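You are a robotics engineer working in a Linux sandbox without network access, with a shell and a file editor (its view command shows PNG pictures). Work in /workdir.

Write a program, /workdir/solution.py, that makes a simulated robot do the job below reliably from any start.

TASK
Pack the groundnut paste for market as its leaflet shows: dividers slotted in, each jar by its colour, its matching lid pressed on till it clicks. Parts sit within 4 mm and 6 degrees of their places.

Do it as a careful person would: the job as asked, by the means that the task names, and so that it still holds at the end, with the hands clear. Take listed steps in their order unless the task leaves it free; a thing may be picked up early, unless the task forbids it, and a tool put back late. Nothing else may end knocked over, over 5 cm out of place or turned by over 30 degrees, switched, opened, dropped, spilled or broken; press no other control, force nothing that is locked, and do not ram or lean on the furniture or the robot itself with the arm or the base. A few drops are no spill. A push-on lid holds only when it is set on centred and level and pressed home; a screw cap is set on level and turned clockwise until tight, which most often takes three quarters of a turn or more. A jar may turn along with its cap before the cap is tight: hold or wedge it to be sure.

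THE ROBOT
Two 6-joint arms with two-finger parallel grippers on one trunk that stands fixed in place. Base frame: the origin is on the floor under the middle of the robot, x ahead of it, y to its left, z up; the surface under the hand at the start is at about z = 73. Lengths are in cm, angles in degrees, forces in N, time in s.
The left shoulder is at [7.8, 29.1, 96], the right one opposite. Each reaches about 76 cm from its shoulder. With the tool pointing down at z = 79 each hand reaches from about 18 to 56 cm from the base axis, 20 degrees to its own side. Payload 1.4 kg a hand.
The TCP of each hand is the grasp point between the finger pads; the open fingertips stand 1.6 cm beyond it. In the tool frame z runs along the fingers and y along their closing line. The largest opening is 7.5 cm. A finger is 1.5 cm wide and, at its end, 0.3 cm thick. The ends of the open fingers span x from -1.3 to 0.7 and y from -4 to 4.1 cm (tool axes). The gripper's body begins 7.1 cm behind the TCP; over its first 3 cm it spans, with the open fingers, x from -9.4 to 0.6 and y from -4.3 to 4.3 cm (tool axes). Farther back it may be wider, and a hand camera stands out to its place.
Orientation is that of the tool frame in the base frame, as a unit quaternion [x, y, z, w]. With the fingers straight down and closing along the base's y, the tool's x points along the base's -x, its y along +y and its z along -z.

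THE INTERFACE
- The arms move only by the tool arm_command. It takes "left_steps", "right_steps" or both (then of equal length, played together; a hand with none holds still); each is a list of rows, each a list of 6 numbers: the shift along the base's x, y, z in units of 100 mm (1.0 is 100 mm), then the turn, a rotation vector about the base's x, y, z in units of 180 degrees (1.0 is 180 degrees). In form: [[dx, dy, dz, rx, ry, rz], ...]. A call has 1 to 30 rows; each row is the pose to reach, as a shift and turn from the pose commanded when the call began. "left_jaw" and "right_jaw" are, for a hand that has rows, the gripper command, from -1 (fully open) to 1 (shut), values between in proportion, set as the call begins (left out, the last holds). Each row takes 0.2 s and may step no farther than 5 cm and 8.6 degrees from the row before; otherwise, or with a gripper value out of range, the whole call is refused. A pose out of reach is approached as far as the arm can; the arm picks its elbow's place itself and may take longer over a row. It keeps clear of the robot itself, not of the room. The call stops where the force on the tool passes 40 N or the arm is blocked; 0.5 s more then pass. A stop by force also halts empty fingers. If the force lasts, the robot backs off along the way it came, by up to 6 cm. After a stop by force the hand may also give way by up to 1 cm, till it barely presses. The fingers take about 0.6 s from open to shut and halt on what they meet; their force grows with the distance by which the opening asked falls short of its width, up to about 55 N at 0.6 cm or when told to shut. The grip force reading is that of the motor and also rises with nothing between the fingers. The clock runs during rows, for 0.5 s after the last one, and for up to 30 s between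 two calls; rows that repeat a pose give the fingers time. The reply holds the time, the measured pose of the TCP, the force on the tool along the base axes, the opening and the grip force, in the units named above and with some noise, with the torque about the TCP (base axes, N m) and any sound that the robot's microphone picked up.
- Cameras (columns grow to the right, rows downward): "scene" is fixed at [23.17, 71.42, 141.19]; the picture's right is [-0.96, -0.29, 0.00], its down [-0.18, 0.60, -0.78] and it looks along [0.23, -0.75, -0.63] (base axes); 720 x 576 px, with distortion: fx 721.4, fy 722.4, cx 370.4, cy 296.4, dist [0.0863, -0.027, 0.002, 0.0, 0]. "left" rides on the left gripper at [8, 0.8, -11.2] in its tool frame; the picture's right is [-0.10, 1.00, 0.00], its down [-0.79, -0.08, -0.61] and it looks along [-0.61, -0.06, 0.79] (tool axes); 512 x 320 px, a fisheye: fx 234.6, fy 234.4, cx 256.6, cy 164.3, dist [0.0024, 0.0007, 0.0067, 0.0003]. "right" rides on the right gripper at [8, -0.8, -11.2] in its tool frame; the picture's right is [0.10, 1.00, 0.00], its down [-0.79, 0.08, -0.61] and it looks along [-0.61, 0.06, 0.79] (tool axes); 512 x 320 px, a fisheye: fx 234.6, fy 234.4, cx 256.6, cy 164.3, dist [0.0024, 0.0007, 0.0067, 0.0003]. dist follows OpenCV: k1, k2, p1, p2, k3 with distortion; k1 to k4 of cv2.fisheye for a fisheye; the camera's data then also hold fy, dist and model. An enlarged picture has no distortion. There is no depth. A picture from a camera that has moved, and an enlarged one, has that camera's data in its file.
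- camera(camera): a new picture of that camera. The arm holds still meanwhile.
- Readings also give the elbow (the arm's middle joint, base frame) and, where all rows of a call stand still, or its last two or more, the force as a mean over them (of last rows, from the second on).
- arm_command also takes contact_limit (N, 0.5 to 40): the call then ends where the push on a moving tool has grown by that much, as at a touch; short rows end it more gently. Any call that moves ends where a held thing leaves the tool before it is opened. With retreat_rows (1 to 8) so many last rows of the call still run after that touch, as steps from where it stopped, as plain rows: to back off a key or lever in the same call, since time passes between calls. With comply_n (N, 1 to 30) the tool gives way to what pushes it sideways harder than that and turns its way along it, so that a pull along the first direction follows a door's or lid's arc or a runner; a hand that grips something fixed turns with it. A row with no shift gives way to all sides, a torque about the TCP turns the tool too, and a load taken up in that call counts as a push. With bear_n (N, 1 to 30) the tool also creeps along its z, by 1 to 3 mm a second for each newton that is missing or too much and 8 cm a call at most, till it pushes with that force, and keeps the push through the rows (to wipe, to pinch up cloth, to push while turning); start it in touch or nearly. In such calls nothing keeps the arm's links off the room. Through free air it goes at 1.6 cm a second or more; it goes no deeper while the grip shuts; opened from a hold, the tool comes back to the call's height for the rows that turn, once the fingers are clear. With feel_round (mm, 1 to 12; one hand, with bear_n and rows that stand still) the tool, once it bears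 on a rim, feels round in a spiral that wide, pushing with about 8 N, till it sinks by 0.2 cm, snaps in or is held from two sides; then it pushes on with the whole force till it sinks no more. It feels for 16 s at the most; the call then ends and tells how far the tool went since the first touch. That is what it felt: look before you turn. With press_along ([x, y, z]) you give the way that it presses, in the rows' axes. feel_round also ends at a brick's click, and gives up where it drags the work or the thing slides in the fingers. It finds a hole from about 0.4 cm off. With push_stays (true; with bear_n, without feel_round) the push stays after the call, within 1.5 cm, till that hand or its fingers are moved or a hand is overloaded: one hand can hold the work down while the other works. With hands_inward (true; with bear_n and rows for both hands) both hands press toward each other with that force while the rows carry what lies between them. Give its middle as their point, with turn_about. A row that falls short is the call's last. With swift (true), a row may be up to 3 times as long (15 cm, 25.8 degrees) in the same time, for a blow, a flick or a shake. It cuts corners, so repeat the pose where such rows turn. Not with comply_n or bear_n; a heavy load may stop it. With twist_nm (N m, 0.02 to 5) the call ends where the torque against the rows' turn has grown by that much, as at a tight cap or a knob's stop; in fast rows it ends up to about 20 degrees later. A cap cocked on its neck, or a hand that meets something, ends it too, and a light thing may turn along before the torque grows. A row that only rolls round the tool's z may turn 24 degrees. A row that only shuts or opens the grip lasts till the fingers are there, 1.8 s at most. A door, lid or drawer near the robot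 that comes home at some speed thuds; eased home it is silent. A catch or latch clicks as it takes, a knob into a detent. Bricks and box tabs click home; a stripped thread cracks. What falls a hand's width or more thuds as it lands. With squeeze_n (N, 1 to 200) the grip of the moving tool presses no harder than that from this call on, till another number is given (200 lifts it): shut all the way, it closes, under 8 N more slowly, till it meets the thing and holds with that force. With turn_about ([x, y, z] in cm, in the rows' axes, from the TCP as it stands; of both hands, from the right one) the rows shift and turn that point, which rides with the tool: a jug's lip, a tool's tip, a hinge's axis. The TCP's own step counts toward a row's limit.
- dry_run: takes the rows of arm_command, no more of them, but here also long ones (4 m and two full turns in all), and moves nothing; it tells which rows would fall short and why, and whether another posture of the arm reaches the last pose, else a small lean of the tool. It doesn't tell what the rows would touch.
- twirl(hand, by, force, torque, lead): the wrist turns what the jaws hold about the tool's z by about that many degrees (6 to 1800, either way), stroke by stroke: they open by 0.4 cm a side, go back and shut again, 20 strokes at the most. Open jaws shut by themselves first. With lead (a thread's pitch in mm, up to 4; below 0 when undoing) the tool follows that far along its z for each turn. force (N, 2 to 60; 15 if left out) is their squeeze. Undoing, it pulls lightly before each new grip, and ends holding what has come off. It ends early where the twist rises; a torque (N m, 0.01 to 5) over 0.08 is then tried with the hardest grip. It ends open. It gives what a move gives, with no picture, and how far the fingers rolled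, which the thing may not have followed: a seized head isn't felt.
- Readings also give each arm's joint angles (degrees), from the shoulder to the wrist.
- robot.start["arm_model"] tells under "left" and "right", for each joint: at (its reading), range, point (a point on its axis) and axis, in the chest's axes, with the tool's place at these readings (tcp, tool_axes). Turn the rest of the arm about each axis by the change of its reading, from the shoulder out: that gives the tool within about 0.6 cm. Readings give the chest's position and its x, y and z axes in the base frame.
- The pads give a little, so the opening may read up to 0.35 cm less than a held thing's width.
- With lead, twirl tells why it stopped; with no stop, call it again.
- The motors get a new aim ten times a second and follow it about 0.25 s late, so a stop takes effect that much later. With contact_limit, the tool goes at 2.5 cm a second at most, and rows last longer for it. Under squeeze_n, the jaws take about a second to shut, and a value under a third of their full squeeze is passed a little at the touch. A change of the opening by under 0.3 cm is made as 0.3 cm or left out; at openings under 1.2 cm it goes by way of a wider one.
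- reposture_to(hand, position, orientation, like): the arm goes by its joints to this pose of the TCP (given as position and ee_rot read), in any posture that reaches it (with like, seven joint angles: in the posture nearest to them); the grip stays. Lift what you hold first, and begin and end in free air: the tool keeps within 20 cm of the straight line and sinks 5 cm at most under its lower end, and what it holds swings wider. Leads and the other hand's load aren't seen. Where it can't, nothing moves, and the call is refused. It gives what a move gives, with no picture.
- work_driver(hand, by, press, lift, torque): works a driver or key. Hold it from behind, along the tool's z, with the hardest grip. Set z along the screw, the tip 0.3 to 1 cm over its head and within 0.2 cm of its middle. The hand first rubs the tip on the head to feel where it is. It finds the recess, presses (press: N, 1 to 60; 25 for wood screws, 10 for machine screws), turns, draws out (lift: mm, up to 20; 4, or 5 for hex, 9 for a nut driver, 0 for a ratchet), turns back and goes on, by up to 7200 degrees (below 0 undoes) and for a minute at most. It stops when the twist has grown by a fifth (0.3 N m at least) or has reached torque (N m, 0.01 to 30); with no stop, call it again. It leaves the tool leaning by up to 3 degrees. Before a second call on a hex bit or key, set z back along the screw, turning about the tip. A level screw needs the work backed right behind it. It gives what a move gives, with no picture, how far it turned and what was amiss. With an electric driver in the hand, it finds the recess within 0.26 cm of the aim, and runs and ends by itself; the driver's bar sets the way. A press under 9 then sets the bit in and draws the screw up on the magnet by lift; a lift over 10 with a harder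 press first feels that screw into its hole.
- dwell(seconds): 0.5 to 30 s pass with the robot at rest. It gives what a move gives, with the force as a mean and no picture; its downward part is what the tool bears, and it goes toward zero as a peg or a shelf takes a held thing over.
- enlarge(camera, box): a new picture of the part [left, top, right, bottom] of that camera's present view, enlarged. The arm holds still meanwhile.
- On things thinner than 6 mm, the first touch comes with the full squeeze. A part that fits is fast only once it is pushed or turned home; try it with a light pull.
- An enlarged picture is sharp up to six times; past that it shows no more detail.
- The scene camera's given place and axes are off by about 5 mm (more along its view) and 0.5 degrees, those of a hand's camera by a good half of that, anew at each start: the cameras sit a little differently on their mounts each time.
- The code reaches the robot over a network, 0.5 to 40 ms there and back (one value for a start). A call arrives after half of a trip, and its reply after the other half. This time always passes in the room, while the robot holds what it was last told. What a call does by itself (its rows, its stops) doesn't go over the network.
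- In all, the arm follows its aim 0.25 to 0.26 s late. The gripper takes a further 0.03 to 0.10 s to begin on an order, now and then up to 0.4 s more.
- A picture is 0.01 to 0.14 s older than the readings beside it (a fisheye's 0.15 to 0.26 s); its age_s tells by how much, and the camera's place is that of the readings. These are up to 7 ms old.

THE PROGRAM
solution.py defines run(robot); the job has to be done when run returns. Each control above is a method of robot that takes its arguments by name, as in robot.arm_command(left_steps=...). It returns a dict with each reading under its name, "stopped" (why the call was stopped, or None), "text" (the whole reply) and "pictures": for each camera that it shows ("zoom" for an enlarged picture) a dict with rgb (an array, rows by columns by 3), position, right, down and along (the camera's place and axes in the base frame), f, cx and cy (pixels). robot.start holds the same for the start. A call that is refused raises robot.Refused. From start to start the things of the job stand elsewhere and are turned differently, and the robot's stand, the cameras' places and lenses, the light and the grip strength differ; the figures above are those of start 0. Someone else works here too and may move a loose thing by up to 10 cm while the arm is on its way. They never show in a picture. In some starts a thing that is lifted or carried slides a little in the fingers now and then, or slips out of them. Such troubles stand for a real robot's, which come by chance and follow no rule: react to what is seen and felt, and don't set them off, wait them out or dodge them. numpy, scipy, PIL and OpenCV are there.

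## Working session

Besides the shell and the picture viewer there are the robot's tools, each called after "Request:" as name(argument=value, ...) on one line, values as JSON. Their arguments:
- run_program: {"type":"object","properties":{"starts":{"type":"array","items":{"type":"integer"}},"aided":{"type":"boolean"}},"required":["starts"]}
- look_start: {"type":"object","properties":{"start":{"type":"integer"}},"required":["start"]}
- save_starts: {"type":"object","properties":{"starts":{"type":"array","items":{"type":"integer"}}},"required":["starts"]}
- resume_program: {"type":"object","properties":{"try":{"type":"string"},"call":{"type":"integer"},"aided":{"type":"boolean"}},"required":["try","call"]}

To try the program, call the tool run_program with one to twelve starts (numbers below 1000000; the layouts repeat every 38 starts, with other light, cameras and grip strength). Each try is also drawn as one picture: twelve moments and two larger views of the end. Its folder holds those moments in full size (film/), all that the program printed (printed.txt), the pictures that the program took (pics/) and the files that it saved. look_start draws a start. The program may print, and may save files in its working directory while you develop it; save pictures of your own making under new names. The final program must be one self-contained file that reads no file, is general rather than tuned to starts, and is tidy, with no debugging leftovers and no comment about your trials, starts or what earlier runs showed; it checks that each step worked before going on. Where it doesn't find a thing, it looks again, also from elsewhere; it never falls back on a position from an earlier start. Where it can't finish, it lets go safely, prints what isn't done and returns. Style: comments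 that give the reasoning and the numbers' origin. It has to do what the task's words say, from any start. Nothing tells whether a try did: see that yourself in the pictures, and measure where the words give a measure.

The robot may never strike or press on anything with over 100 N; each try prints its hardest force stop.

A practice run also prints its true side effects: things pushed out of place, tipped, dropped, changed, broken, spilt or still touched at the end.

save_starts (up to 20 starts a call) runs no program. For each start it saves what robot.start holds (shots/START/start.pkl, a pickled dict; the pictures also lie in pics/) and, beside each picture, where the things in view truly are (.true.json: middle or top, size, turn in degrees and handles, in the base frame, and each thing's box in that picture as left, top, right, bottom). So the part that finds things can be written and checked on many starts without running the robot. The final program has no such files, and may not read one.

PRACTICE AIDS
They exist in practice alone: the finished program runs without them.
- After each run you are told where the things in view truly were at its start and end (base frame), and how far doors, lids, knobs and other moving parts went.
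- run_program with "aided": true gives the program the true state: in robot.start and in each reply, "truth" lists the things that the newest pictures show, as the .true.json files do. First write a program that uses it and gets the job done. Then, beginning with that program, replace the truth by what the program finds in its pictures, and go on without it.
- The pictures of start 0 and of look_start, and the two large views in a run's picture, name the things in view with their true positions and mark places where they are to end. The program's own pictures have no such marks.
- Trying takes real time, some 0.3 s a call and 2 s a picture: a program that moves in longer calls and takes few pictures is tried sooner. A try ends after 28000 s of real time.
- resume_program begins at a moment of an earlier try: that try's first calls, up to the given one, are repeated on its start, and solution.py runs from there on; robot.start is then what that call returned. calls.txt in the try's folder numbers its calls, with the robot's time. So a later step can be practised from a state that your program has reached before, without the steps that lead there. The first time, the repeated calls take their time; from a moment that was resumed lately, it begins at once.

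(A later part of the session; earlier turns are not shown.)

```bash
cd /workdir/dev; cat src/00_head.py src/10_geom.py src/20_shapes.py
```

```text
"""Pack a market crate of groundnut paste as its leaflet shows.

The order is the leaflet's: the long divider, the two short ones, the red jars
along the red wall, the yellow jars along the yellow wall, the red lids, the
yellow lids.

The slots leave 1 mm of play, while the hands truly lie up to 1 cm and 6 degrees
from their readings. So the scene camera only gives a rough map, and every grasp
and every setting down is steered by the hand's own camera, which sees the held
part and its place in one picture. Lengths are in cm and angles in degrees.
"""
import contextlib
import copy
import itertools

import cv2
import numpy as np
from scipy.optimize import linear_sum_assignment
from scipy.spatial import ConvexHull
from scipy.spatial.transform import Rotation


# ---------------------------------------------------------------------------
# Rigid poses, as 4 x 4 matrices
# ---------------------------------------------------------------------------

UP = np.array([0.0, 0.0, 1.0])
inv, norm = np.linalg.inv, np.linalg.norm


def sin(angle):
    return np.sin(np.radians(angle))


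def cos(angle):
    return np.cos(np.radians(angle))


def wrap(angle):
    return (angle + 180.0) % 360.0 - 180.0


def bearing(v):
    return np.degrees(np.arctan2(v[1], v[0]))


def toward(angle):
    return np.array([cos(angle), sin(angle), 0.0])


def unit(v):
    return v / np.maximum(norm(v, axis=-1, keepdims=True), 1e-9)


def turn(axis, angle):
    """Rotation matrix about the x, y or z axis (0, 1 or 2)."""
    i, j = (axis + 1) % 3, (axis + 2) % 3
    R = np.eye(3)
    R[i, i] = R[j, j] = cos(angle)
    R[j, i] = sin(angle)
    R[i, j] = -R[j, i]
    return R


def rotation(vector):
    return Rotation.from_rotvec(vector, degrees=True).as_matrix()


def rotvec(R):
    return Rotation.from_matrix(R).as_rotvec(degrees=True)


def pose(p=(0, 0, 0), R=np.eye(3)):
    T = np.eye(4)
    T[:3, :3], T[:3, 3] = R, p
    return T


def flat(x, y, z, yaw=0.0):
    return pose((x, y, z), turn(2, yaw))


def apply(T, points):
    return np.asarray(points, float) @ T[:3, :3].T + T[:3, 3]


def shifted(T, shift):
    return pose(shift) @ T


def raised(T, height):
    return shifted(T, UP * height)


def yaw_of(T):
    return bearing(T[:3, 0])


def tilt_of(T):
    return np.degrees(np.arccos(np.clip(T[2, 2], -1, 1)))


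def twist(v, pivot):
    """The motion that turns by v[:3] about the pivot and shifts by v[3:]."""
    R = rotation(v[:3])
    return pose(pivot + v[3:] - R @ pivot, R)


def between(A, B, t):
    R = rotation(t * rotvec(B[:3, :3] @ A[:3, :3].T)) @ A[:3, :3]
    return pose(A[:3, 3] + t * (B[:3, 3] - A[:3, 3]), R)


def gap(A, B):
    """Distance and angle between two poses."""
    return norm(B[:3, 3] - A[:3, 3]), norm(rotvec(B[:3, :3] @ A[:3, :3].T))


def righting(axis):
    """The smallest rotation that sets this axis upright."""
    about = np.cross(axis, UP)
    return rotation(unit(about) * np.degrees(np.arctan2(norm(about), axis[2])))


# ---------------------------------------------------------------------------
# Solids: each can be hit by rays and can list points along its edges
# ---------------------------------------------------------------------------

EDGE_STEP = 0.45


class Block:
    """A convex solid with flat faces, whose edges are rounded by `bevel`.

    With a `seam` of 1 or -1 its top or bottom face joins another block without a visible edge.
    """

    def __init__(self, corners, stuff, bevel=0.0, seam=0):
        self.corners = np.array(corners, float)
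        self.stuff = self.top = stuff
        self.planes = np.unique(ConvexHull(self.corners).equations.round(6), axis=0)
        on = abs(self.corners @ self.planes[:, :3].T + self.planes[:, 3]) < 1e-4
        rows = []
        for a, b in itertools.combinations(range(len(self.corners)), 2):
            faces = self.planes[on[a] & on[b], :3]
            if len(faces) == 2 and faces[0] @ faces[1] < 0.9 and (faces[:, 2] * seam).max() < 0.9:
                span = self.corners[b] - self.corners[a]
                n = round(norm(span) / EDGE_STEP)
                # Only the short edges across a board tell where it ends, so they count threefold.
                spots = (np.arange(n) + 0.5) / n if n > 1 else (0.28, 0.5, 0.72)
                rows += [(self.corners[a] + span * spot, unit(span), *faces, np.full(3, bevel)) for spot in spots]
        self._edges = np.array(rows).transpose(1, 0, 2)

    def edges(self, eye):
        """Points, tangents, the normals of the two faces that meet there, and the rounding."""
        return self._edges

    def hit(self, eye, rays):
        """Distance along each ray to the solid (inf for a miss), and the normal there."""
        slope = rays @ self.planes[:, :3].T
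        slope[abs(slope) < 1e-9] = 1e-9
        t = -(self.planes[:, :3] @ eye + self.planes[:, 3]) / slope
        entries = np.where(slope < 0, t, -np.inf)
        enter, leave = entries.max(1), np.where(slope > 0, t, np.inf).min(1)
        return np.where((enter < leave) & (enter > 0), enter, np.inf), self.planes[entries.argmax(1), :3]

    def distance(self, points):
        return (points @ self.planes[:, :3].T + self.planes[:, 3]).max(1)


def box(xs, ys, zs, stuff, bevel=0.0, seam=0):
    return Block(list(itertools.product(xs, ys, zs)), stuff, bevel, seam)


class Drum:
    """An upright cylinder round the z axis."""

    def __init__(self, radius, zs, stuff, top=None, bevel=(0.0, 0.0)):
        self.radius, self.zs, self.stuff, self.top, self.bevel = radius, zs, stuff, top or stuff, bevel
        self.corners = np.array(list(itertools.product((-radius, radius), (-radius, radius), zs)))

    def edges(self, eye):
        around = np.array([toward(a) for a in np.arange(0, 360, 9)])
        rows = [(self.radius * n + z * UP, np.cross(UP, n), n, sign * UP, np.full(3, bevel))
                for z, sign, bevel in zip(self.zs, (-1, 1), self.bevel) for n in around]
        if norm(eye[:2]) > self.radius:
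            half = np.degrees(np.arccos(self.radius / norm(eye[:2])))
            count = round((self.zs[1] - self.zs[0]) / EDGE_STEP)
            for n in (toward(bearing(eye) + half), toward(bearing(eye) - half)):
                for i in range(count):
                    z = self.zs[0] + (self.zs[1] - self.zs[0]) * (i + 0.5) / count
                    rows.append((self.radius * n + z * UP, UP, n, n, np.zeros(3)))
        return np.array(rows).transpose(1, 0, 2)

    def hit(self, eye, rays):
        a = np.maximum((rays[:, :2] ** 2).sum(1), 1e-12)
        b = rays[:, :2] @ eye[:2]
        square = b * b - a * (eye[:2] @ eye[:2] - self.radius ** 2)
        root = np.sqrt(np.maximum(square, 0))
        climb = np.where(abs(rays[:, 2]) < 1e-9, 1e-9, rays[:, 2])
        caps = (np.array(self.zs)[:, None] - eye[2]) / climb
        side, cap = (-b - root) / a, caps.min(0)
        enter, leave = np.maximum(side, cap), np.minimum((-b + root) / a, caps.max(0))
        normal = np.where((cap > side)[:, None], -np.sign(climb)[:, None] * UP,
                          unit((eye + rays * side[:, None]) * [1, 1, 0]))
        return np.where((square > 0) & (enter < leave) & (enter > 0), enter, np.inf), normal

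    def distance(self, points):
        return np.maximum(norm(points[:, :2], axis=1) - self.radius,
                          np.maximum(self.zs[0] - points[:, 2], points[:, 2] - self.zs[1]))


# ---------------------------------------------------------------------------
# The things of the job. Their sizes were measured in enlarged pictures.
# ---------------------------------------------------------------------------

TABLE = 73.0
# The crate: x runs along it, y toward its red wall, z up from the table.
CRATE_X, CRATE_Y, RIM = 10.7, 7.4, 4.6
WALL, LINER, FLOOR, SLOT = 0.6, 0.5, 0.9, 0.8
CROSS_X = 3.3           # the short dividers' slots lie this far from the middle
CELL_X, CELL_Y = 6.6, 3.3
# Dividers: x runs along them, z up from their lower edge.
LONG, SHORT, BOARD, BOARD_H = 20.0, 13.4, 0.6, 3.6
LENGTH = {"long": LONG, "short": SHORT}
RACK_PITCH, RACK_FLOOR = 4.2, 0.8
JAR_R, JAR_H, NECK_R, FOIL_R, SHOULDER, LABEL = 2.7, 6.2, 2.35, 2.15, 4.95, (1.3, 4.45)
LID_R, LID_H = 2.7, 1.6
LID_SEAT = 4.95         # a lid that is home has its lower edge on the jar's shoulder
# The leaflet is an A3 sheet that leans back by 30 degrees; x runs away from the robot.
LEAFLET_Y, LEAFLET_BACK, LEAFLET_H = 21.0, 15.0, 26.0

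# Each stuff's colour as log(R/G) and log(G/B): these hardly change with the
# light, and only the difference between two stuffs is ever used.
STUFFS = {
    "table": (0.28, 0.10), "wood": (0.30, 0.35), "pale": (0.20, 0.30), "red": (1.15, -0.15),
    "yellow": (0.25, 1.45), "paste": (0.48, 0.75), "foil": (0.0, -0.15), "dark": (0.0, -0.15),
    "paper": (0.0, -0.1), "hidden": (0.0, 0.0),
}
STUFF_ID = {name: i for i, name in enumerate(STUFFS)}
CHROMA = np.array(list(STUFFS.values()))


def crate_shape():
    x, y, zs = CRATE_X - WALL, CRATE_Y - WALL, (FLOOR, RIM)
    parts = [box((-CRATE_X, CRATE_X), (-CRATE_Y, CRATE_Y), (0, FLOOR), "wood", 0.05)]
    for s, paint in ((1, "red"), (-1, "yellow")):
        parts.append(box((-CRATE_X, CRATE_X), (s * y, s * CRATE_Y), zs, paint, 0.05))
        parts.append(box((s * x, s * CRATE_X), (-y, y), zs, "wood", 0.05))
        for xs in ((-x, -CROSS_X - SLOT / 2), (-CROSS_X + SLOT / 2, CROSS_X - SLOT / 2), (CROSS_X + SLOT / 2, x)):
            parts.append(box(xs, (s * (y - LINER), s * y), zs, "wood", 0.1))
        for ys in ((LINER - y, -SLOT / 2), (SLOT / 2, y - LINER)):
            parts.append(box((s * (x - LINER), s * x), ys, zs, "wood", 0.1))
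    return parts


def divider_shape(length, stuff="pale"):
    """The long one is notched twice from above, a short one once from below."""
    ys, half, end = (-BOARD / 2, BOARD / 2), BOARD_H / 2, length / 2
    notches, whole, cut, side = ((-CROSS_X, CROSS_X), (0, half), (half, BOARD_H), 1) if length == LONG else \
        ((0,), (half, BOARD_H), (0, half), -1)
    stops = [-end] + [x + s * SLOT / 2 for x in notches for s in (-1, 1)] + [end]
    teeth = [box(xs, ys, cut, stuff, seam=-side) for xs in zip(stops[::2], stops[1::2])]
    return [box((-end, end), ys, whole, stuff, seam=side)] + teeth


def jar_shape(colour):
    return [Drum(JAR_R, (0, LABEL[0]), "paste", bevel=(0.15, 0)), Drum(JAR_R, LABEL, colour),
            Drum(JAR_R, (LABEL[1], SHOULDER), "paste", bevel=(0, 0.2)),
            Drum(NECK_R, (SHOULDER, JAR_H - 0.01), "paste", bevel=(0, 0.2)),
            Drum(FOIL_R, (JAR_H - 0.01, JAR_H), "paste", "foil")]


def lid_shape(colour):
    return [Drum(LID_R, (0, LID_H), colour, bevel=(0.05, 0.1))]


def rack_shape():
    rails = [box((-5, 5), (k * RACK_PITCH + s * 0.4, k * RACK_PITCH + s * 0.9), (RACK_FLOOR, 1.8), "table")
             for k in (-1, 0, 1) for s in (-1, 1)]
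    return [box((-5, 5), (-5.5, 5.5), (0, RACK_FLOOR), "table")] + rails


CRATE = crate_shape()
LEAFLET = [Block([(x, s * LEAFLET_Y, z) for x, z in ((0, 0), (LEAFLET_BACK, 0), (LEAFLET_BACK, LEAFLET_H))
                  for s in (-1, 1)], "paper")]
SHAPES = {"crate": lambda _: CRATE, "leaflet": lambda _: LEAFLET, "rack": lambda _: rack_shape(),
          "long": lambda _: divider_shape(LONG), "short": lambda _: divider_shape(SHORT),
          "jar": jar_shape, "lid": lid_shape}
ROUND = ("jar", "lid")
# Plainer solids, for keeping clear of things.
HULLS = {
    "crate": [box((-CRATE_X, CRATE_X), (-CRATE_Y, CRATE_Y), (0, FLOOR), "wood")]
    + [box((-CRATE_X, CRATE_X), (s * CRATE_Y, s * (CRATE_Y - WALL - LINER)), (0, RIM), "wood") for s in (-1, 1)]
    + [box((s * CRATE_X, s * (CRATE_X - WALL - LINER)), (-CRATE_Y, CRATE_Y), (0, RIM), "wood") for s in (-1, 1)],
    "leaflet": LEAFLET,
    "rack": [box((-5, 5), (-5.5, 5.5), (0, 1.8), "wood")],
    "long": [box((-LONG / 2, LONG / 2), (-BOARD / 2, BOARD / 2), (0, BOARD_H), "pale")],
    "short": [box((-SHORT / 2, SHORT / 2), (-BOARD / 2, BOARD / 2), (0, BOARD_H), "pale")],
    "jar": [Drum(JAR_R, (0, JAR_H), "paste")],
    "lid": [Drum(LID_R, (0, LID_H), "paste")],
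}


def finger_shape(side, stuff, grow=0.0):
    """A finger in tool axes with its pad on the plane y = 0, as a tip and a root.

    Each level gives z, the far end of the finger along x, and its thickness. A mask
    is grown all round, except for the gap through which a divider's far end shows.
    """
    levels = [(1.55, -0.4, 0.25, -1), (-1.3, -3.1, 0.8, 0), (-5.3, -8.0, 2.4, 2.7), (-6.4, -9.2, 2.4, 2.7)]
    rings = [[(x, side * y, z + (grow if z > 0 else 0)) for x in (0.65 + grow, back - grow) for y in (inner * grow, thick + grow)]
             for z, back, thick, inner in levels]
    return [Block(rings[0] + rings[1], stuff), Block(rings[1] + rings[2] + rings[3], stuff)]


PINCH = (0.0, 0.0, 0.8)     # where the pads meet what they hold
FINGERS = {side: finger_shape(side, "dark") for side in (-1, 1)}
FINGER_MASKS = {side: finger_shape(side, "hidden", 0.15) for side in (-1, 1)}
PALM_MASK = [box((-9.4, 0.9), (-6.4, 6.4), (-25, -6.0), "hidden")]


def hand_mask(tool, opening):
    """The bodies by which a hand hides things from its own camera."""
    return [(tool, PALM_MASK)] + [(tool @ pose((0, s * opening / 2, 0)), FINGER_MASKS[s]) for s in (-1, 1)]
```

```bash
cd /workdir/dev; cat src/30_vision.py
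```

```text
# ---------------------------------------------------------------------------
# Fitting solids to pictures
# ---------------------------------------------------------------------------

class View:
    """A picture with its camera's pose (x right, y down, z along)."""

    def __init__(self, picture):
        axes = np.array([picture["right"], picture["down"], picture["along"]], float).T
        self.T = pose(picture["position"], Rotation.from_matrix(axes).as_matrix())
        self.f = np.array([picture["f"], picture.get("fy", picture["f"])], float)
        self.centre = np.array([picture["cx"], picture["cy"]], float)
        self.dist, self.model = picture.get("dist"), picture.get("model")
        self.rgb = cv2.GaussianBlur(np.asarray(picture["rgb"], np.float32), (0, 0), 0.7)
        self.size = np.array(self.rgb.shape[1::-1])
        # Of a hand's camera: the arm's joint readings, and the bodies of the hand.
        self.joints, self.hand = None, []

    def project(self, points):
        """Pixels of points of the base frame; those behind the camera land far outside."""
        Y = apply(inv(self.T), points)
        xy = Y[..., :2] / np.maximum(Y[..., 2:], 0.05)
        r2 = np.minimum((xy ** 2).sum(-1, keepdims=True), 400)
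        if self.model == "fisheye":
            angle = np.arctan(np.sqrt(r2))
            xy = unit(xy) * angle * (1 + sum(k * angle ** (2 * i + 2) for i, k in enumerate(self.dist)))
        elif self.dist is not None:
            k1, k2, p1, p2, k3 = self.dist
            r2, x, y = np.minimum(r2, 1), xy[..., :1], xy[..., 1:]
            xy = xy * (1 + k1 * r2 + k2 * r2 ** 2 + k3 * r2 ** 3) + np.concatenate(
                [2 * p1 * x * y + p2 * (r2 + 2 * x * x), p1 * (r2 + 2 * y * y) + 2 * p2 * x * y], -1)
        return np.where(Y[..., 2:] > 0.5, xy * self.f + self.centre, -1e4)

    def carried(self, tool, bodies):
        """This view in the frame of the tool that took it, with the bodies that then stood round."""
        view = copy.copy(self)
        view.T, view.hand = inv(tool) @ self.T, [(inv(tool) @ T, solids) for T, solids in self.hand + bodies]
        return view

    def inside(self, pixels, margin=0):
        return ((pixels >= margin) & (pixels <= self.size - 1 - margin)).all(-1)


def sample(image, pixels):
    """The image's values at an array of pixels (any shape, x and y last)."""
    flat_pixels = pixels.reshape(-1, 2).astype(np.float32)
    # cv2.remap takes maps of under 32767 rows and columns, so they are folded.
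    padded = np.zeros((-(-len(flat_pixels) // 1024) * 1024, 2), np.float32)
    padded[:len(flat_pixels)] = flat_pixels
    values = cv2.remap(image, padded.reshape(-1, 1024, 2), None, cv2.INTER_LINEAR, borderMode=cv2.BORDER_REPLICATE)
    return values.reshape(len(padded), -1)[:len(flat_pixels)].reshape(pixels.shape[:-1] + image.shape[2:])


def features(rgb):
    """Log brightness and the two log colour ratios; the 8 calms the grain of dark pixels."""
    r, g, b = np.moveaxis(np.log(rgb + 8.0), -1, 0)
    return np.stack([(r + g) / 2, r - g, g - b], -1)


def cast(scene, eye, rays):
    """What each ray meets first in a scene of (pose, solids): distance, stuff, normal, index of the body."""
    far = np.full(len(rays), np.inf)
    stuff, normal, body = np.zeros(len(rays), int), np.tile(UP, (len(rays), 1)), np.full(len(rays), -1)
    for index, (T, solids) in enumerate(scene):
        local_eye, local_rays = apply(inv(T), eye), rays @ T[:3, :3]
        for solid in solids:
            t, n = solid.hit(local_eye, local_rays)
            nearer = t < far
            if nearer.any():
                far[nearer], normal[nearer], body[nearer] = t[nearer], n[nearer] @ T[:3, :3].T, index
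                stuff[nearer] = np.where(n[nearer, 2] > 0.9, STUFF_ID[solid.top], STUFF_ID[solid.stuff])
    return far, stuff, normal, body


class Outline:
    """The edges of some bodies that a view should show, and the change of colour across each."""

    def __init__(self, view, bodies, others):
        eye = view.T[:3, 3]
        points, tangents, outward = [], [], []
        for T, solids in bodies:
            local_eye = apply(inv(T), eye)
            for solid in solids:
                X, t, n1, n2, bevel = solid.edges(local_eye)
                sight = unit(X - local_eye)
                front1, front2 = (n1 * sight).sum(1) < 1e-3, (n2 * sight).sum(1) < 1e-3
                # A rounded edge shows where the line of sight grazes it or, seen
                # from the front, in the middle of its rounding.
                out = unit(np.cross(sight, t))
                out *= np.sign((out * (n1 + n2)).sum(1))[:, None]
                out = np.where((front1 & front2)[:, None], unit(n1 + n2), out)
                X, corner = X + bevel * (out - n1 - n2), X + 0.02 * (n1 + n2)
                points.append(apply(T, X[front1 | front2]))
                tangents.append(t[front1 | front2] @ T[:3, :3].T)
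                outward.append(apply(T, corner[front1 | front2]))
        X, t, corner = np.vstack(points), np.vstack(tangents), np.vstack(outward)
        scene = list(bodies) + list(others) + view.hand
        keep = np.flatnonzero(view.inside(view.project(X), 4))
        keep = keep[cast(scene, eye, unit(corner[keep] - eye))[0] > norm(corner[keep] - eye, axis=1) - 0.2]
        # Coinciding edges of touching solids count once.
        keep = keep[np.unique(np.round(np.c_[X[keep] / 0.12, abs(t[keep]) * 2]), axis=0, return_index=True)[1]]
        X, t = X[keep], t[keep]
        depth = norm(X - eye, axis=1)
        across = np.cross(unit(X - eye), t)
        slant = norm(across, axis=1)
        aside = unit(across) * np.maximum(0.09, 1.5 * depth / view.f[0])[:, None]
        (far_a, stuff_a, normal_a, body_a), (far_b, stuff_b, normal_b, body_b) = (
            cast(scene, eye, unit(X + s * aside - eye)) for s in (-1, 1))
        own = ((body_a >= 0) & (body_a < len(bodies))) | ((body_b >= 0) & (body_b < len(bodies)))
        with np.errstate(invalid="ignore"):
            differs = (stuff_a != stuff_b) | ((normal_a * normal_b).sum(1) < 0.6) | (abs(far_a - far_b) > 1.5)
        keep = (own & differs & (np.minimum(far_a, far_b) > depth - 2.0) & (slant > 0.2)
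                & (stuff_a != STUFF_ID["hidden"]) & (stuff_b != STUFF_ID["hidden"]))
        self.view, self.points, self.tangents, self.aside = view, X[keep], t[keep], aside[keep]
        self.step = CHROMA[stuff_b[keep]] - CHROMA[stuff_a[keep]]
        self.coloured = norm(self.step, axis=1) > 0.4
        # Bare wood is brighter than the table and the fingers; elsewhere the sign is unknown.
        light = [np.isin(s[keep], (STUFF_ID["pale"], STUFF_ID["wood"])) for s in (stuff_a, stuff_b)]
        pale_top = [(s[keep] == STUFF_ID["pale"]) & (n[keep, 2] > 0.8) for s, n in ((stuff_a, normal_a), (stuff_b, normal_b))]
        dark = [s[keep] == STUFF_ID["dark"] for s in (stuff_a, stuff_b)]
        self.sign = np.sign(pale_top[1] * 1.0 - pale_top[0] + (light[1] & dark[0]) - (light[0] & dark[1]))

    def linearise(self, motion, pivot):
        """Pixels, edge normals, edge lengths and the pixels' change with a further twist."""
        X = apply(motion, self.points)
        pixels = self.view.project(X)
        along = self.view.project(X + self.tangents @ motion[:3, :3].T * 0.05) - pixels
        normals = unit(along[:, ::-1] * [-1, 1])
        normals *= np.sign(((self.view.project(X + self.aside) - pixels) * normals).sum(1))[:, None]
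        change = np.stack([(self.view.project(apply(twist(e * 0.01, pivot), X)) - pixels) / 0.01 for e in np.eye(6)], -1)
        return pixels, normals, norm(along, axis=1) * EDGE_STEP / 0.05, change

    def match(self, jump):
        """How well a jump of features (..., edges, 3) suits each edge, from 0 to 1."""
        size = np.maximum((self.step ** 2).sum(1), 1e-6)
        by_colour = np.clip((jump[..., 1:] * self.step).sum(-1) / size / 0.5, 0, 1)
        contrast = np.where(self.sign == 0, norm(jump, axis=-1), jump[..., 0] * self.sign)
        return np.where(self.coloured, by_colour, np.clip(contrast / 0.3, 0, 1) * np.where(self.sign == 0, 0.4, 0.7))

    def peaks(self, pixels, normals, lengths, reach):
        """The four best steps of colour across each edge within reach: offsets (px) and weights."""
        offsets = np.arange(-reach - 3, reach + 4)
        along = normals[:, ::-1] * [-1, 1] * np.minimum(lengths, 14)[:, None]
        grid = (pixels[:, None, None] + offsets[:, None, None] * normals[:, None, None]
                + np.linspace(-0.4, 0.4, 5)[:, None] * along[:, None, None])
        profile = sample(self.view.rgb, grid).mean(2)
        slope = norm(profile[:, 2:] - profile[:, :-2], axis=-1)[:, 1:-1]
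        before, here, after = slope[:, :-2], slope[:, 1:-1], slope[:, 2:]
        tone = features(profile)
        weight = self.match((tone[:, 5:-1] - tone[:, 1:-5]).transpose(1, 0, 2)).T
        weight = weight * ((here >= before) & (here > after)) * self.view.inside(grid[:, 3:-3, 2], 2)
        exact = offsets[3:-3] + np.clip(0.5 * (after - before) / np.maximum(2 * here - before - after, 1e-6), -0.5, 0.5)
        best = np.argsort(-weight, 1)[:, :4]
        return np.take_along_axis(exact, best, 1), np.take_along_axis(weight, best, 1)


class Fit:
    """Finds the common motion of some bodies that lays their edges on those in the views.

    The motion is a twist about the pivot. `spread` (6 x k) holds its independent
    standard deviations as columns, so a fit can be tied to a plane or an axis.
    `others` are bodies that stay put and only hide things or lie behind them.
    """

    def __init__(self, views, bodies, others, pivot, spread, seed=0):
        self.views, self.bodies, self.others, self.pivot, self.spread = views, bodies, others, pivot, spread
        self.z = np.zeros(spread.shape[1])      # the motion, in units of the spread's columns
        self.cov = np.eye(len(self.z))
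        self.score, self.count = 0.0, 0         # the share and the number of the edge pieces that were found
        self._search(np.random.default_rng(seed))
        for reach in (7, 4):
            self._refine(reach)

    @property
    def motion(self):
        return twist(self.spread @ self.z, self.pivot)

    def _outlines(self):
        moved = [(self.motion @ T, solids) for T, solids in self.bodies]
        return [o for o in (Outline(view, moved, self.others) for view in self.views) if len(o.points)]

    def _linearise(self, outline):
        pixels, normals, lengths, change = outline.linearise(np.eye(4), self.pivot + (self.spread @ self.z)[3:])
        return pixels, normals, lengths, change @ self.spread

    def _search(self, rng):
        """Cross-entropy search: draw motions, keep the best, and look at ever finer detail."""
        root = np.eye(len(self.z)) * 1.3
        tones = {id(view): features(view.rgb) for view in self.views}
        for stage in range(9):
            if stage % 3 == 0:
                start = self.z
                found = [(o, *self._linearise(o)) for o in self._outlines()]
            if not found:
                return
            draws = self.z + rng.standard_normal((400, len(self.z))) @ root.T
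            draws[0] = self.z
            total, edges = np.zeros(len(draws)), 0
            for outline, pixels, normals, _, change in found:
                scatter = np.median(norm(np.einsum("ni,nij->nj", normals, change) @ root, axis=1))
                width = float(np.clip(scatter * 0.35, 1.5, 7))
                tone = cv2.GaussianBlur(tones[id(outline.view)], (0, 0), width * 0.6)
                at = pixels + (change @ (draws - start).T).transpose(2, 0, 1)
                jump = sample(tone, at + width * normals) - sample(tone, at - width * normals)
                total += (outline.match(jump) * outline.view.inside(at)).sum(1)
                edges += len(pixels)
            total = total / edges - 0.002 * (draws ** 2).sum(1)
            best = draws[np.argsort(-total)[:30]]
            self.z = best[:12].mean(0)
            root = np.linalg.cholesky(0.8 * np.atleast_2d(np.cov(best.T)) + 0.2 * root @ root.T)

    def _refine(self, reach):
        """Least squares on the nearest suitable steps of colour, with a window that narrows."""
        rows, offsets, weights, ideal = [], [], [], []
        for outline in self._outlines():
            pixels, normals, lengths, change = self._linearise(outline)
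            offset, weight = outline.peaks(pixels, normals, lengths, reach)
            rows.append(np.einsum("ni,nij->nj", normals, change))
            offsets.append(offset)
            weights.append(weight)
            ideal.append(np.where(outline.coloured, 1.0, np.where(outline.sign == 0, 0.4, 0.7)))
        if not rows:
            self.score, self.count = 0.0, 0
            return
        J, offset, weight, ideal = np.vstack(rows), np.vstack(offsets), np.vstack(weights), np.concatenate(ideal)
        step = np.zeros(len(self.z))
        for window in np.geomspace(reach / 2, 0.9, 8):
            miss = offset - (J @ step)[:, None]
            share = weight * np.exp(-0.5 * (miss / window) ** 2)
            trust = share.max(1) * share.sum(1) / (share.sum(1) + 0.05) / max(window, 1.2) ** 2
            target = (share * offset).sum(1) / np.maximum(share.sum(1), 1e-9)
            info = J.T @ (J * trust[:, None]) + np.eye(len(self.z))
            step = np.linalg.solve(info, J.T @ (trust * target) - self.z)
        self.z, self.cov = self.z + step, inv(info)
        found = (weight * (abs(offset - (J @ step)[:, None]) < 1.6)).max(1)
        self.score, self.count = found.sum() / (ideal.sum() + 2), int((found > 0.2).sum())


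def spread(turns, shifts):
    """Independent deviations about and along the base's axes, as columns; zeros are left out."""
    columns = np.diag(np.r_[np.broadcast_to(turns, 3), np.broadcast_to(shifts, 3)].astype(float))
    return columns[:, columns.any(0)]


def best_fit(views, bodies, others, pivot, spreads, enough):
    """Fits within ever wider spreads until the score is enough. Gives the best fit and its spread's index.

    Too narrow a spread may lay the edges on neighbouring ones, which shows as a
    middling score or as a motion of many standard deviations.
    """
    ranked = []
    for index, columns in enumerate(spreads):
        fit = Fit(views, bodies, others, pivot, columns, index)
        ranked.append((fit.score - 0.004 * max(0, fit.z @ fit.z - 9) - 0.02 * index, fit, index))
        if ranked[-1][0] > enough:
            break
    return max(ranked, key=lambda entry: entry[0])[1:]
```

```bash
cd /workdir/dev; cat src/35_search.py src/40_arm.py src/50_world.py
```

```text
# ---------------------------------------------------------------------------
# Searching the whole bench for likely places, which a fit then has to confirm
# ---------------------------------------------------------------------------

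GRID = 0.4
# All of the table that an arm can reach, and a little more.
GROUND = np.dstack(np.meshgrid(np.arange(10, 90, GRID), np.arange(-52, 52, GRID), [TABLE], indexing="ij"))


def strip(first, last, y):
    return [(x, y) for x in np.arange(first, last + 0.01, GRID)]


def rings(*radii):
    return [radius * toward(a)[:2] for radius in radii for a in range(0, 360, 15)]


def signs(thing, *load):
    """What a thing looks like from above: (look, height, spots, the share of them that must look so)."""
    kind, colour = thing.kind, thing.colour
    if kind == "lid":
        return [(colour, LID_H, rings(0.8, 1.6, 2.3), 1.0), ("not " + colour, LID_H, rings(3.3), 0.7)]
    if kind == "jar":
        # Rays to the plane of the label's lower edge cross the label on the near side only.
        return [("grey", JAR_H, rings(0.7, 1.3, 1.8), 1.0), ("not grey", JAR_H, rings(2.7), 1.0),
                (colour, LABEL[0] + 0.3, rings(1.7, 2.4), 0.3)]
    if kind == "crate":
        x, y = CRATE_X - 0.5, CRATE_Y - WALL / 2
        return [("near red", RIM, strip(-x, x, y), 1.0), ("near yellow", RIM, strip(-x, x, -y), 1.0),
                ("not near red", RIM, strip(-x - 4, -x - 2, y) + strip(x + 2, x + 4, y) + strip(-x, x, y - 3), 1.0),
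                ("not near yellow", RIM, strip(-x, x, 3 - y) + strip(-x, x, -y - 5), 1.0)]
    if kind == "leaflet":
        edge = [(0, y) for y in np.arange(-LEAFLET_Y, LEAFLET_Y, GRID)]
        beyond = [(0.6, s * (LEAFLET_Y + y)) for s in (-1, 1) for y in (0.8, 1.2, 1.6)]
        return [("paper", 0.3, np.add(edge, (0.6, 0)), 1.0), ("not paper", 0, np.add(edge, (-0.6, 0)), 1.0),
                ("not paper", 0.3, beyond, 1.0)]
    # A rack shows by the top edges of the dividers in it.
    top, edges, beside = RACK_FLOOR + BOARD_H, [], []
    for divider in load:
        half, y = LENGTH[divider.kind] / 2 - 0.3, (inv(thing.T) @ divider.T)[1, 3]
        edges.append(("near pale", top, strip(-half, half, y), 1.0))
        beside += strip(-half, half, y + 1.4) + strip(-half, half, y - 1.4)
        edges.append(("not pale", top, [(s * (half + x), y) for s in (-1, 1) for x in (1.5, 3.0)], 0.7))
    return edges + [("not pale", top, beside, 0.45)]


class Overview:
    """Lays a view onto level planes and slides the signs of a thing over them."""

    def __init__(self, view):
        self.view = view
        # Colours are judged against the table's, which takes out the light and the camera's cast.
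        tone, pixels = features(view.rgb), view.project(GROUND[30:140:3, 40:220:3])
        ground = sample(tone, pixels[view.inside(pixels)])
        ground = ground[ground[:, 1] > 0.1]
        light, red, yellow = np.moveaxis(tone - (np.median(ground, 0) if len(ground) else 0), -1, 0)

        def over(value, low, high):
            return np.clip((value - low) / (high - low), 0, 1).astype(np.float32)

        # The limits lie halfway between the colours measured on the table and on each stuff.
        grey = over(-red, 0.07, 0.17) * over(-yellow, 0.03, 0.15)
        self.looks = {"red": over(red, 0.2, 0.4) * over(-yellow, -0.4, -0.2), "yellow": over(yellow, 0.35, 0.6),
                      "grey": grey, "paper": grey * over(light, 0.3, 0.6),
                      "pale": over(light, 0.3, 0.55) * over(yellow, -0.15, -0.05) * over(-yellow, -0.7, -0.5)}

    def layer(self, look, height):
        pixels = self.view.project(GROUND + height * UP)
        words = look.split()
        layer = sample(self.looks[words[-1]], pixels) * self.view.inside(pixels)
        if "near" in words:
            layer = cv2.dilate(layer, np.ones((3, 3)))
        return 1 - layer if "not" in words else layer

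    def propose(self, family):
        """The likeliest poses of the first of these things, best first, as (likeness, pose)."""
        kind = family[0].kind
        groups = [(self.layer(look, height), np.array(spots), share) for look, height, spots, share in signs(*family)]
        yaws = (0,) if kind in ROUND else np.arange(-8, 9, 1) if kind == "leaflet" else np.arange(-180, 180, 4)
        best, best_yaw = np.zeros(GROUND.shape[:2], np.float32), np.zeros(GROUND.shape[:2])
        for yaw in yaws:
            likeness = 1.0
            for layer, spots, share in groups:
                cells = np.rint(spots @ turn(2, yaw)[:2, :2].T / GRID).astype(int)
                reach = abs(cells).max()
                kernel = np.zeros((2 * reach + 1,) * 2, np.float32)
                np.add.at(kernel, tuple((cells + reach).T), 1 / len(cells))
                likeness = likeness * np.minimum(cv2.filter2D(layer, -1, kernel, borderType=cv2.BORDER_CONSTANT) / share, 1)
            best_yaw[likeness > best] = yaw
            best = np.maximum(best, likeness)
        found = []
        while len(found) < 6 and best.max() > 0.25:
            spot = GROUND.reshape(-1, 3)[best.argmax()]
            away = norm(GROUND - spot, axis=-1)
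            # The middle of a flat peak.
            peak = GROUND[(away < 1.5) & (best > 0.95 * best.max())].mean(0)
            found.append((best.max(), flat(*peak, best_yaw.flat[best.argmax()])))
            best[away < 3.5] = 0
        return found


# ---------------------------------------------------------------------------
# An arm. Its joints are: swing, shoulder, elbow, wrist pitch, wrist side, roll.
# The lengths and ranges are those of robot.start["arm_model"].
# ---------------------------------------------------------------------------

UPPER_ARM, FOREARM, WRIST, STRAIGHT = 26.4, 25.22, 7.4, 13.76
TOOL_FROM_WRIST = np.array([4.4, 0.0, 16.63])
DOWN = np.diag([-1.0, 1.0, -1.0])
# The ranges less some room for the dither; the elbow stays well short of straight.
LOWEST = np.array([-120.0, -60.0, 26.0, -85.0, -80.0, -115.0])
HIGHEST = np.array([120.0, 110.0, 165.0, 85.0, 80.0, 115.0])
# Friction holds each joint until its command is about this far off. The signs
# make the joints' swings cancel at the tool, so that dithered rows stay short.
DEAD_BAND = np.array([0.55, 2.2, -1.6, -1.3, -1.1, 0.8])
# The joints are springs; these rates (N m per degree) make the read force match the one asked for.
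STIFFNESS = np.radians([80.0, 80.0, 80.0, 10.0, 10.0, 10.0])
FULL_OPENING = 7.5
# The part of a hand's picture that shows the fingers, what they hold and what lies round it.
AT_THE_FINGERS = [106, 0, 406, 260]


def shoulder(side):
    return np.array([6.0, 30.0 * side, 96.0])


def forward(side, q):
    a, b, c = np.cumsum(q[1:4])
    out = 2.0 + UPPER_ARM * sin(a) + FOREARM * sin(b - STRAIGHT) + WRIST * sin(c)
    up = UPPER_ARM * cos(a) + FOREARM * cos(b - STRAIGHT) + WRIST * cos(c)
    R = turn(2, q[0]) @ turn(1, c - 180) @ turn(0, q[4]) @ turn(2, q[5]) @ DOWN
    return pose(shoulder(side) + out * toward(q[0]) + up * UP + R @ TOOL_FROM_WRIST, R)


def inverse(side, T):
    """The joints for a tool pose; beyond its reach the arm comes out straight."""
    wrist = T[:3, 3] - T[:3, :3] @ TOOL_FROM_WRIST - shoulder(side)
    swing = bearing(wrist)
    M = turn(2, -swing) @ T[:3, :3] @ DOWN
    pitch = 180 + bearing((M[2, 2], M[0, 2]))
    out, up = norm(wrist[:2]) - 2.0 - WRIST * sin(pitch), wrist[2] - WRIST * cos(pitch)
    bend = np.degrees(np.arccos(np.clip(
        (out ** 2 + up ** 2 - UPPER_ARM ** 2 - FOREARM ** 2) / (2 * UPPER_ARM * FOREARM), -1, 1)))
    a = bearing((up, out)) - bearing((UPPER_ARM + FOREARM * cos(bend), FOREARM * sin(bend)))
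    b = bend + STRAIGHT
    return np.array([swing, a, b, pitch - a - b, -np.degrees(np.arcsin(M[1, 2])), bearing((M[1, 1], M[1, 0]))])


def attitude(heading, tilt):
    """Tool axes with a level closing line, the fingers leaning from straight down toward the heading."""
    return turn(2, heading) @ turn(1, -tilt) @ DOWN


class Trouble(Exception):
    """A step did not go as planned; the text says what was seen or felt."""


class Lost(Trouble):
    def __init__(self, thing):
        super().__init__(f"the {thing} is not where it was")
        self.thing = thing


class Arm:
    """Takes and gives true poses: `offsets` holds how far the joints lie from their readings."""

    def __init__(self, robot, name):
        self.robot, self.name, self.side = robot, name, 1 if name == "left" else -1
        self.offsets = np.zeros(6)
        self.snaps = 0
        self.take(robot.start)
        # Where the joints would come to rest without friction; all rows count from here.
        self.rest, self.unsure = self.joints, 20.0
        self.given_mount = self.mount = inv(self.tool) @ View(robot.start["pictures"][name]).T
        # What it holds, that thing's pose in the tool's frame, and the hold that was planned for it.
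        self.held, self.grip, self.hold = None, None, None
        self.views = []     # the latest pictures of a held divider, in the tool's frame

    def take(self, reply):
        R = Rotation.from_quat(reply[self.name + "_ee_rot"]).as_matrix()
        self.joints = inverse(self.side, pose(reply[self.name + "_position"], R))
        self.opening = reply[self.name + "_opening"]
        self.snaps += any("heard" in line and ("snap" in line or "click" in line) for line in reply["text"].splitlines())
        self.reply = reply

    @property
    def tool(self):
        return forward(self.side, self.joints + self.offsets)

    @property
    def aim(self):
        return forward(self.side, self.rest + self.offsets)

    def solve(self, T):
        return inverse(self.side, T) - self.offsets

    def slack(self, T):
        """Degrees left to the nearest joint limit; below zero out of reach."""
        q = self.solve(T)
        return min((q - LOWEST).min(), (HIGHEST - q).min())

    def look(self, wide=False):
        """A picture of the hand's camera, whole or enlarged, with the best known pose of that camera."""
        # The picture is older than its readings, so the elbow must have stopped ringing.
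        for _ in range(4):
            before = self.tool
            self.play([self.rest])
            if gap(before, self.tool)[0] < 0.05:
                break
        if wide:
            view = View(self.robot.camera(camera=self.name)["pictures"][self.name])
        else:
            view = View(self.robot.enlarge(camera=self.name, box=AT_THE_FINGERS)["pictures"]["zoom"])
        self.joints = view.joints = inverse(self.side, view.T @ inv(self.given_mount))
        self.place(view)
        return view

    def place(self, view):
        """Brings a view and the held thing in line with what is now known of the arm's errors."""
        tool = forward(self.side, view.joints + self.offsets)
        view.T, view.hand = tool @ self.mount, hand_mask(tool, self.opening)
        if self.held:
            self.held.T = self.tool @ self.grip

    def find_mount(self, views):
        """The camera sits up to 1 cm off its given mount; its pictures of the open fingers tell how."""
        for view in views:
            view.T, view.hand = self.given_mount, [(np.eye(4), PALM_MASK)]
        fingers = [(pose((0, s * self.opening / 2, 0)), FINGERS[s]) for s in (-1, 1)]
        columns = np.kron(np.eye(2), self.given_mount[:3, :3]) @ spread(0.3, [0.3, 0.3, 0.5])
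        fit, _ = best_fit(views, fingers, [], self.given_mount[:3, 3], [columns, 1.5 * columns, 2 * columns], 0.52)
        note("fingers", fit)
        if fit.score < 0.35:
            raise Trouble(f"the {self.name} camera does not show its fingers")
        self.mount = inv(fit.motion) @ self.given_mount

    def play(self, path, opening=None, **options):
        """Runs rows through these joint readings, in as many calls as it takes."""
        if opening is not None:
            options[self.name + "_jaw"] = float(1 - 2 * opening / FULL_OPENING)
        # A row may step 5 cm and 8.6 degrees at most; longer steps are split.
        chain, path = [self.rest] + list(path), []
        for a, b in zip(chain, chain[1:]):
            shift, angle = gap(forward(self.side, a), forward(self.side, b))
            path += list(np.linspace(a, b, int(max(shift / 4.5, angle / 7.8)) + 2)[1:])
        for first in range(0, len(path), 30):
            part, base = path[first:first + 30], forward(self.side, self.rest)
            options[self.name + "_steps"] = [
                [*((T[:3, 3] - base[:3, 3]) / 10).tolist(), *(rotvec(T[:3, :3] @ base[:3, :3].T) / 180).tolist()]
                for T in (forward(self.side, q) for q in part)]
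            self.take(self.robot.arm_command(**options))
            if self.reply["stopped"]:
                self.rest, self.unsure = self.joints, 20.0
                raise Trouble(f"the {self.name} arm was stopped: {self.reply['stopped']}")
            self.rest = part[-1]

    def rows(self, poses, pace):
        """Joint readings along a chain of poses, `pace` cm or 2.5 times as many degrees apart."""
        chain = [self.aim] + list(poses)
        spans = [max(d, a / 2.5) for d, a in map(gap, chain, chain[1:])]
        marks = np.r_[0, np.cumsum(spans) + 1e-6 * np.arange(1, len(chain))]
        path = []
        for mark in np.linspace(0, marks[-1], int(np.ceil(marks[-1] / pace)) + 1)[1:]:
            i = min(np.searchsorted(marks, mark), len(spans))
            T = between(chain[i - 1], chain[i], (mark - marks[i - 1]) / (marks[i] - marks[i - 1]))
            path.append(np.clip(self.solve(T), LOWEST, HIGHEST))
        return path

    def glide(self, poses, pace=2.5, **options):
        """A plain move, which friction leaves up to 1 cm off."""
        path = self.rows(poses, pace)
        self.play(path + path[-1:], **options)
        self.unsure += 0.7

    def ease(self, goal, pace=0.4, fade=18, free=True, **options):
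        """A move that ends within about 1.5 mm sideways and 3 mm in height.

        The commands swing across each joint's dead band, which cancels the friction
        while the joints themselves swing far less, and the swing fades out at the end.
        In free air the arm's resting place then also shows how much it sags.
        """
        shift, angle = gap(self.aim, goal)
        path = self.rows([goal], max(pace, shift / 26, angle / 65))
        moving, fading = [(q, 1.0) for q in path], [(path[-1], size) for size in np.linspace(1.0, 0.3, fade)]
        for part in [moving + fading] if len(path) + fade < 30 else [moving, fading]:
            self.play([q + DEAD_BAND * size * (-1) ** (i // 2) for i, (q, size) in enumerate(part)] + path[-1:], **options)
        if free:
            # A running mean, as the scatter of one move is as large as the sag.
            gain = self.unsure / (self.unsure + 1)
            self.rest, self.unsure = self.rest + gain * (self.joints - self.rest), gain + 0.05

    def bear(self, steps, point, swing=1.0):
        """Dithered rows through (tool pose, downward force in N) at a point of the tool's frame.

        Merely aiming lower would make the soft arm slide outward on what it meets.
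        Here each joint's spring is wound by just its share of a vertical force.
        """
        path = []
        for T, force in steps:
            q = np.clip(self.solve(T), LOWEST, HIGHEST)
            z = [apply(forward(self.side, q + self.offsets + 0.01 * e), point)[2] / 100 for e in np.eye(7, 6)]
            path.append(q + np.subtract(z[6], z[:6]) / np.radians(0.01) * force / STIFFNESS)
        self.play([q + DEAD_BAND * swing * (-1) ** (i // 2) for i, q in enumerate(path)] + path[-1:])

    def jaws(self, opening, rows=3, **options):
        self.play([self.rest] * rows, opening, **options)


# ---------------------------------------------------------------------------
# The map of the bench, and the arms' errors
# ---------------------------------------------------------------------------

class Thing:
    def __init__(self, kind, T, colour=None, carrier=None):
        self.kind, self.colour, self.T = kind, colour, T
        self.solids, self.hull = SHAPES[kind](colour), HULLS[kind]
        self.carrier = carrier      # the rack or the crate that it stands in
        self.seat = None            # the place in the crate's frame that it has been packed into

    def __str__(self):
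        return {"long": "long divider", "short": "short divider"}.get(self.kind, f"{self.colour or ''} {self.kind}".strip())


def upright(T):
    """The nearest pose that stands on the table."""
    return flat(*T[:2, 3], TABLE, yaw_of(T))


class Bench:
    """Knows where things are, and learns the arms' errors from every sight of the crate.

    A Kalman filter holds the joint offsets of both arms and the crate's x, y and yaw.
    """

    def __init__(self, robot):
        self.robot = robot
        self.arms = [Arm(robot, "left"), Arm(robot, "right")]
        self.state = np.zeros(15)
        self.cov = np.diag(np.square([1.0, 1.5, 1.5, 3.0, 2.0, 3.5] * 2 + [0.0] * 3))
        for i, arm in enumerate(self.arms):
            arm.offsets = self.state[6 * i:6 * i + 6]
        self.crate, self.things = None, []
        self.zone = np.zeros((0, 2))    # where the job's things stood at first

    def all(self, kind, colour=None):
        return [thing for thing in self.things if thing.kind == kind and colour in (None, thing.colour)]

    def loose(self, kind, colour=None):
        return [thing for thing in self.all(kind, colour) if thing.seat is None]

    def family(self, thing):
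        """A thing and all that stands in it."""
        return [thing] + [other for other in self.things if other.carrier is thing]

    def bodies(self, *but):
        return [(thing.T, thing.solids) for thing in self.things if thing not in but]

    def move(self, thing, T):
        motion = T @ inv(thing.T)
        for member in self.family(thing):
            member.T = motion @ member.T

    def put_crate(self, T):
        self.move(self.crate, T)
        self.state[12:] = T[0, 3], T[1, 3], yaw_of(T)

    def loosen_crate(self, shift, angle):
        """The crate may have moved by so much."""
        self.cov[12:, 12:] += np.diag(np.square([shift, shift, angle]))

    def sight_crate(self, view, arm):
        """Fits the crate, updates the filter and the view, and leaves the crate as this view shows it."""
        arm.place(view)
        self.move(self.crate, flat(*self.state[12:14], TABLE, self.state[14]))
        pivot, first, q = self.crate.T[:3, 3] + RIM * UP, 6 * self.arms.index(arm), view.joints + arm.offsets
        # The twist by which each number of the state would move the crate in the view.
        H = np.zeros((6, 15))
        H[[3, 4, 2], [12, 13, 14]] = 1
        for j, e in enumerate(np.eye(6)):
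            M = forward(arm.side, q + 0.01 * e) @ inv(forward(arm.side, q))
            H[:, first + j] = -np.r_[rotvec(M[:3, :3]), apply(M, pivot) - pivot] / 0.01
        # Three cases: the joints' usual play, which no offset explains; more play; a crate that has moved.
        covs, roots = [], []
        for play, shift, angle in ((0.15, 0.05, 0.1), (0.45, 0.2, 0.5), (0.2, 2.0, 6.0)):
            covs.append(self.cov + np.diag(np.square([0.0] * 12 + [shift, shift, angle])))
            roots.append(np.linalg.cholesky(H @ covs[-1] @ H.T + np.diag(np.square([2.5 * play] * 3 + [play] * 3))))
        fit, case = best_fit([view], [(self.crate.T, CRATE)], self.bodies(self.crate), pivot, roots, 0.64)
        note(f"crate{case}", fit)
        if fit.score < 0.45 or fit.count < 40:
            raise Lost(self.crate)
        seen = inv(view.T) @ fit.motion @ self.crate.T
        gain = covs[case] @ H.T @ inv(roots[case]).T
        self.state += gain @ fit.z
        self.cov = covs[case] - gain @ (np.eye(6) - fit.cov) @ gain.T
        # The offsets change a little with posture and load.
        self.cov[first:first + 6, first:first + 6] += np.eye(6) * 0.05 ** 2
        arm.place(view)
        self.move(self.crate, view.T @ seen)

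    def sight(self, view, thing, shift, lean=0.4, lift=0.15):
        """Finds a standing thing again that is known to within about `shift`."""
        family, yaw = self.family(thing), 0 if thing.kind in ROUND else 3
        spreads = [spread([lean, lean, yaw * size], [size, size, lift + size / 5]) for size in (shift, 2 * shift + 0.2)]
        fit, _ = best_fit([view], [(member.T, member.solids) for member in family], self.bodies(*family),
                          thing.T[:3, 3] + UP, spreads, 0.62)
        note(str(thing), fit)
        # A jar's brown edges hardly show on the table, and in the crate half of them lie in the dark.
        if fit.score < (0.2 if thing.seat is not None else 0.3 if thing.kind == "jar" else 0.45) or fit.count < 12:
            raise Lost(thing)
        self.move(thing, fit.motion @ thing.T)

    def sight_held(self, view, arm):
        """Finds how the held thing sits in the fingers.

        It can slide along the pads and turn about the pinch; the pads keep it from
        leaning toward either of them. A divider is seen edge on, and edges behind
        it can pass for its ends, so a big change has to show before three backgrounds.
        """
        thing, across, up = arm.held, np.array([0.0, 1.0, 0.0]), arm.grip[:3, 2]
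        if thing.kind in ROUND:
            views, solids, swing = [view.carried(arm.tool, self.bodies(thing))], thing.solids, 0
        else:
            # It may be lighter or darker than what lies behind it, so its colour is left open.
            views = arm.views = arm.views[-2:] + [view.carried(arm.tool, [])]
            solids, swing = divider_shape(LENGTH[thing.kind], "table"), 0.2
        axes = np.kron(np.eye(2), np.c_[np.cross(across, up), across, up])
        fits = [Fit(views, [(arm.grip, solids)], [], np.array(PINCH), axes @ spread([0, angle, swing], [slide, 0.06, slide]))
                for slide, angle in ((0.08, 1.0), (0.5, 5.0))[:2 if thing.kind in ROUND or len(views) == 3 else 1]]
        fit = fits[-1] if fits[-1].score > fits[0].score + 0.04 else fits[0]
        note("held " + str(thing), fit, fits)
        arm.grip = fit.motion @ arm.grip
        thing.T = arm.tool @ arm.grip
```

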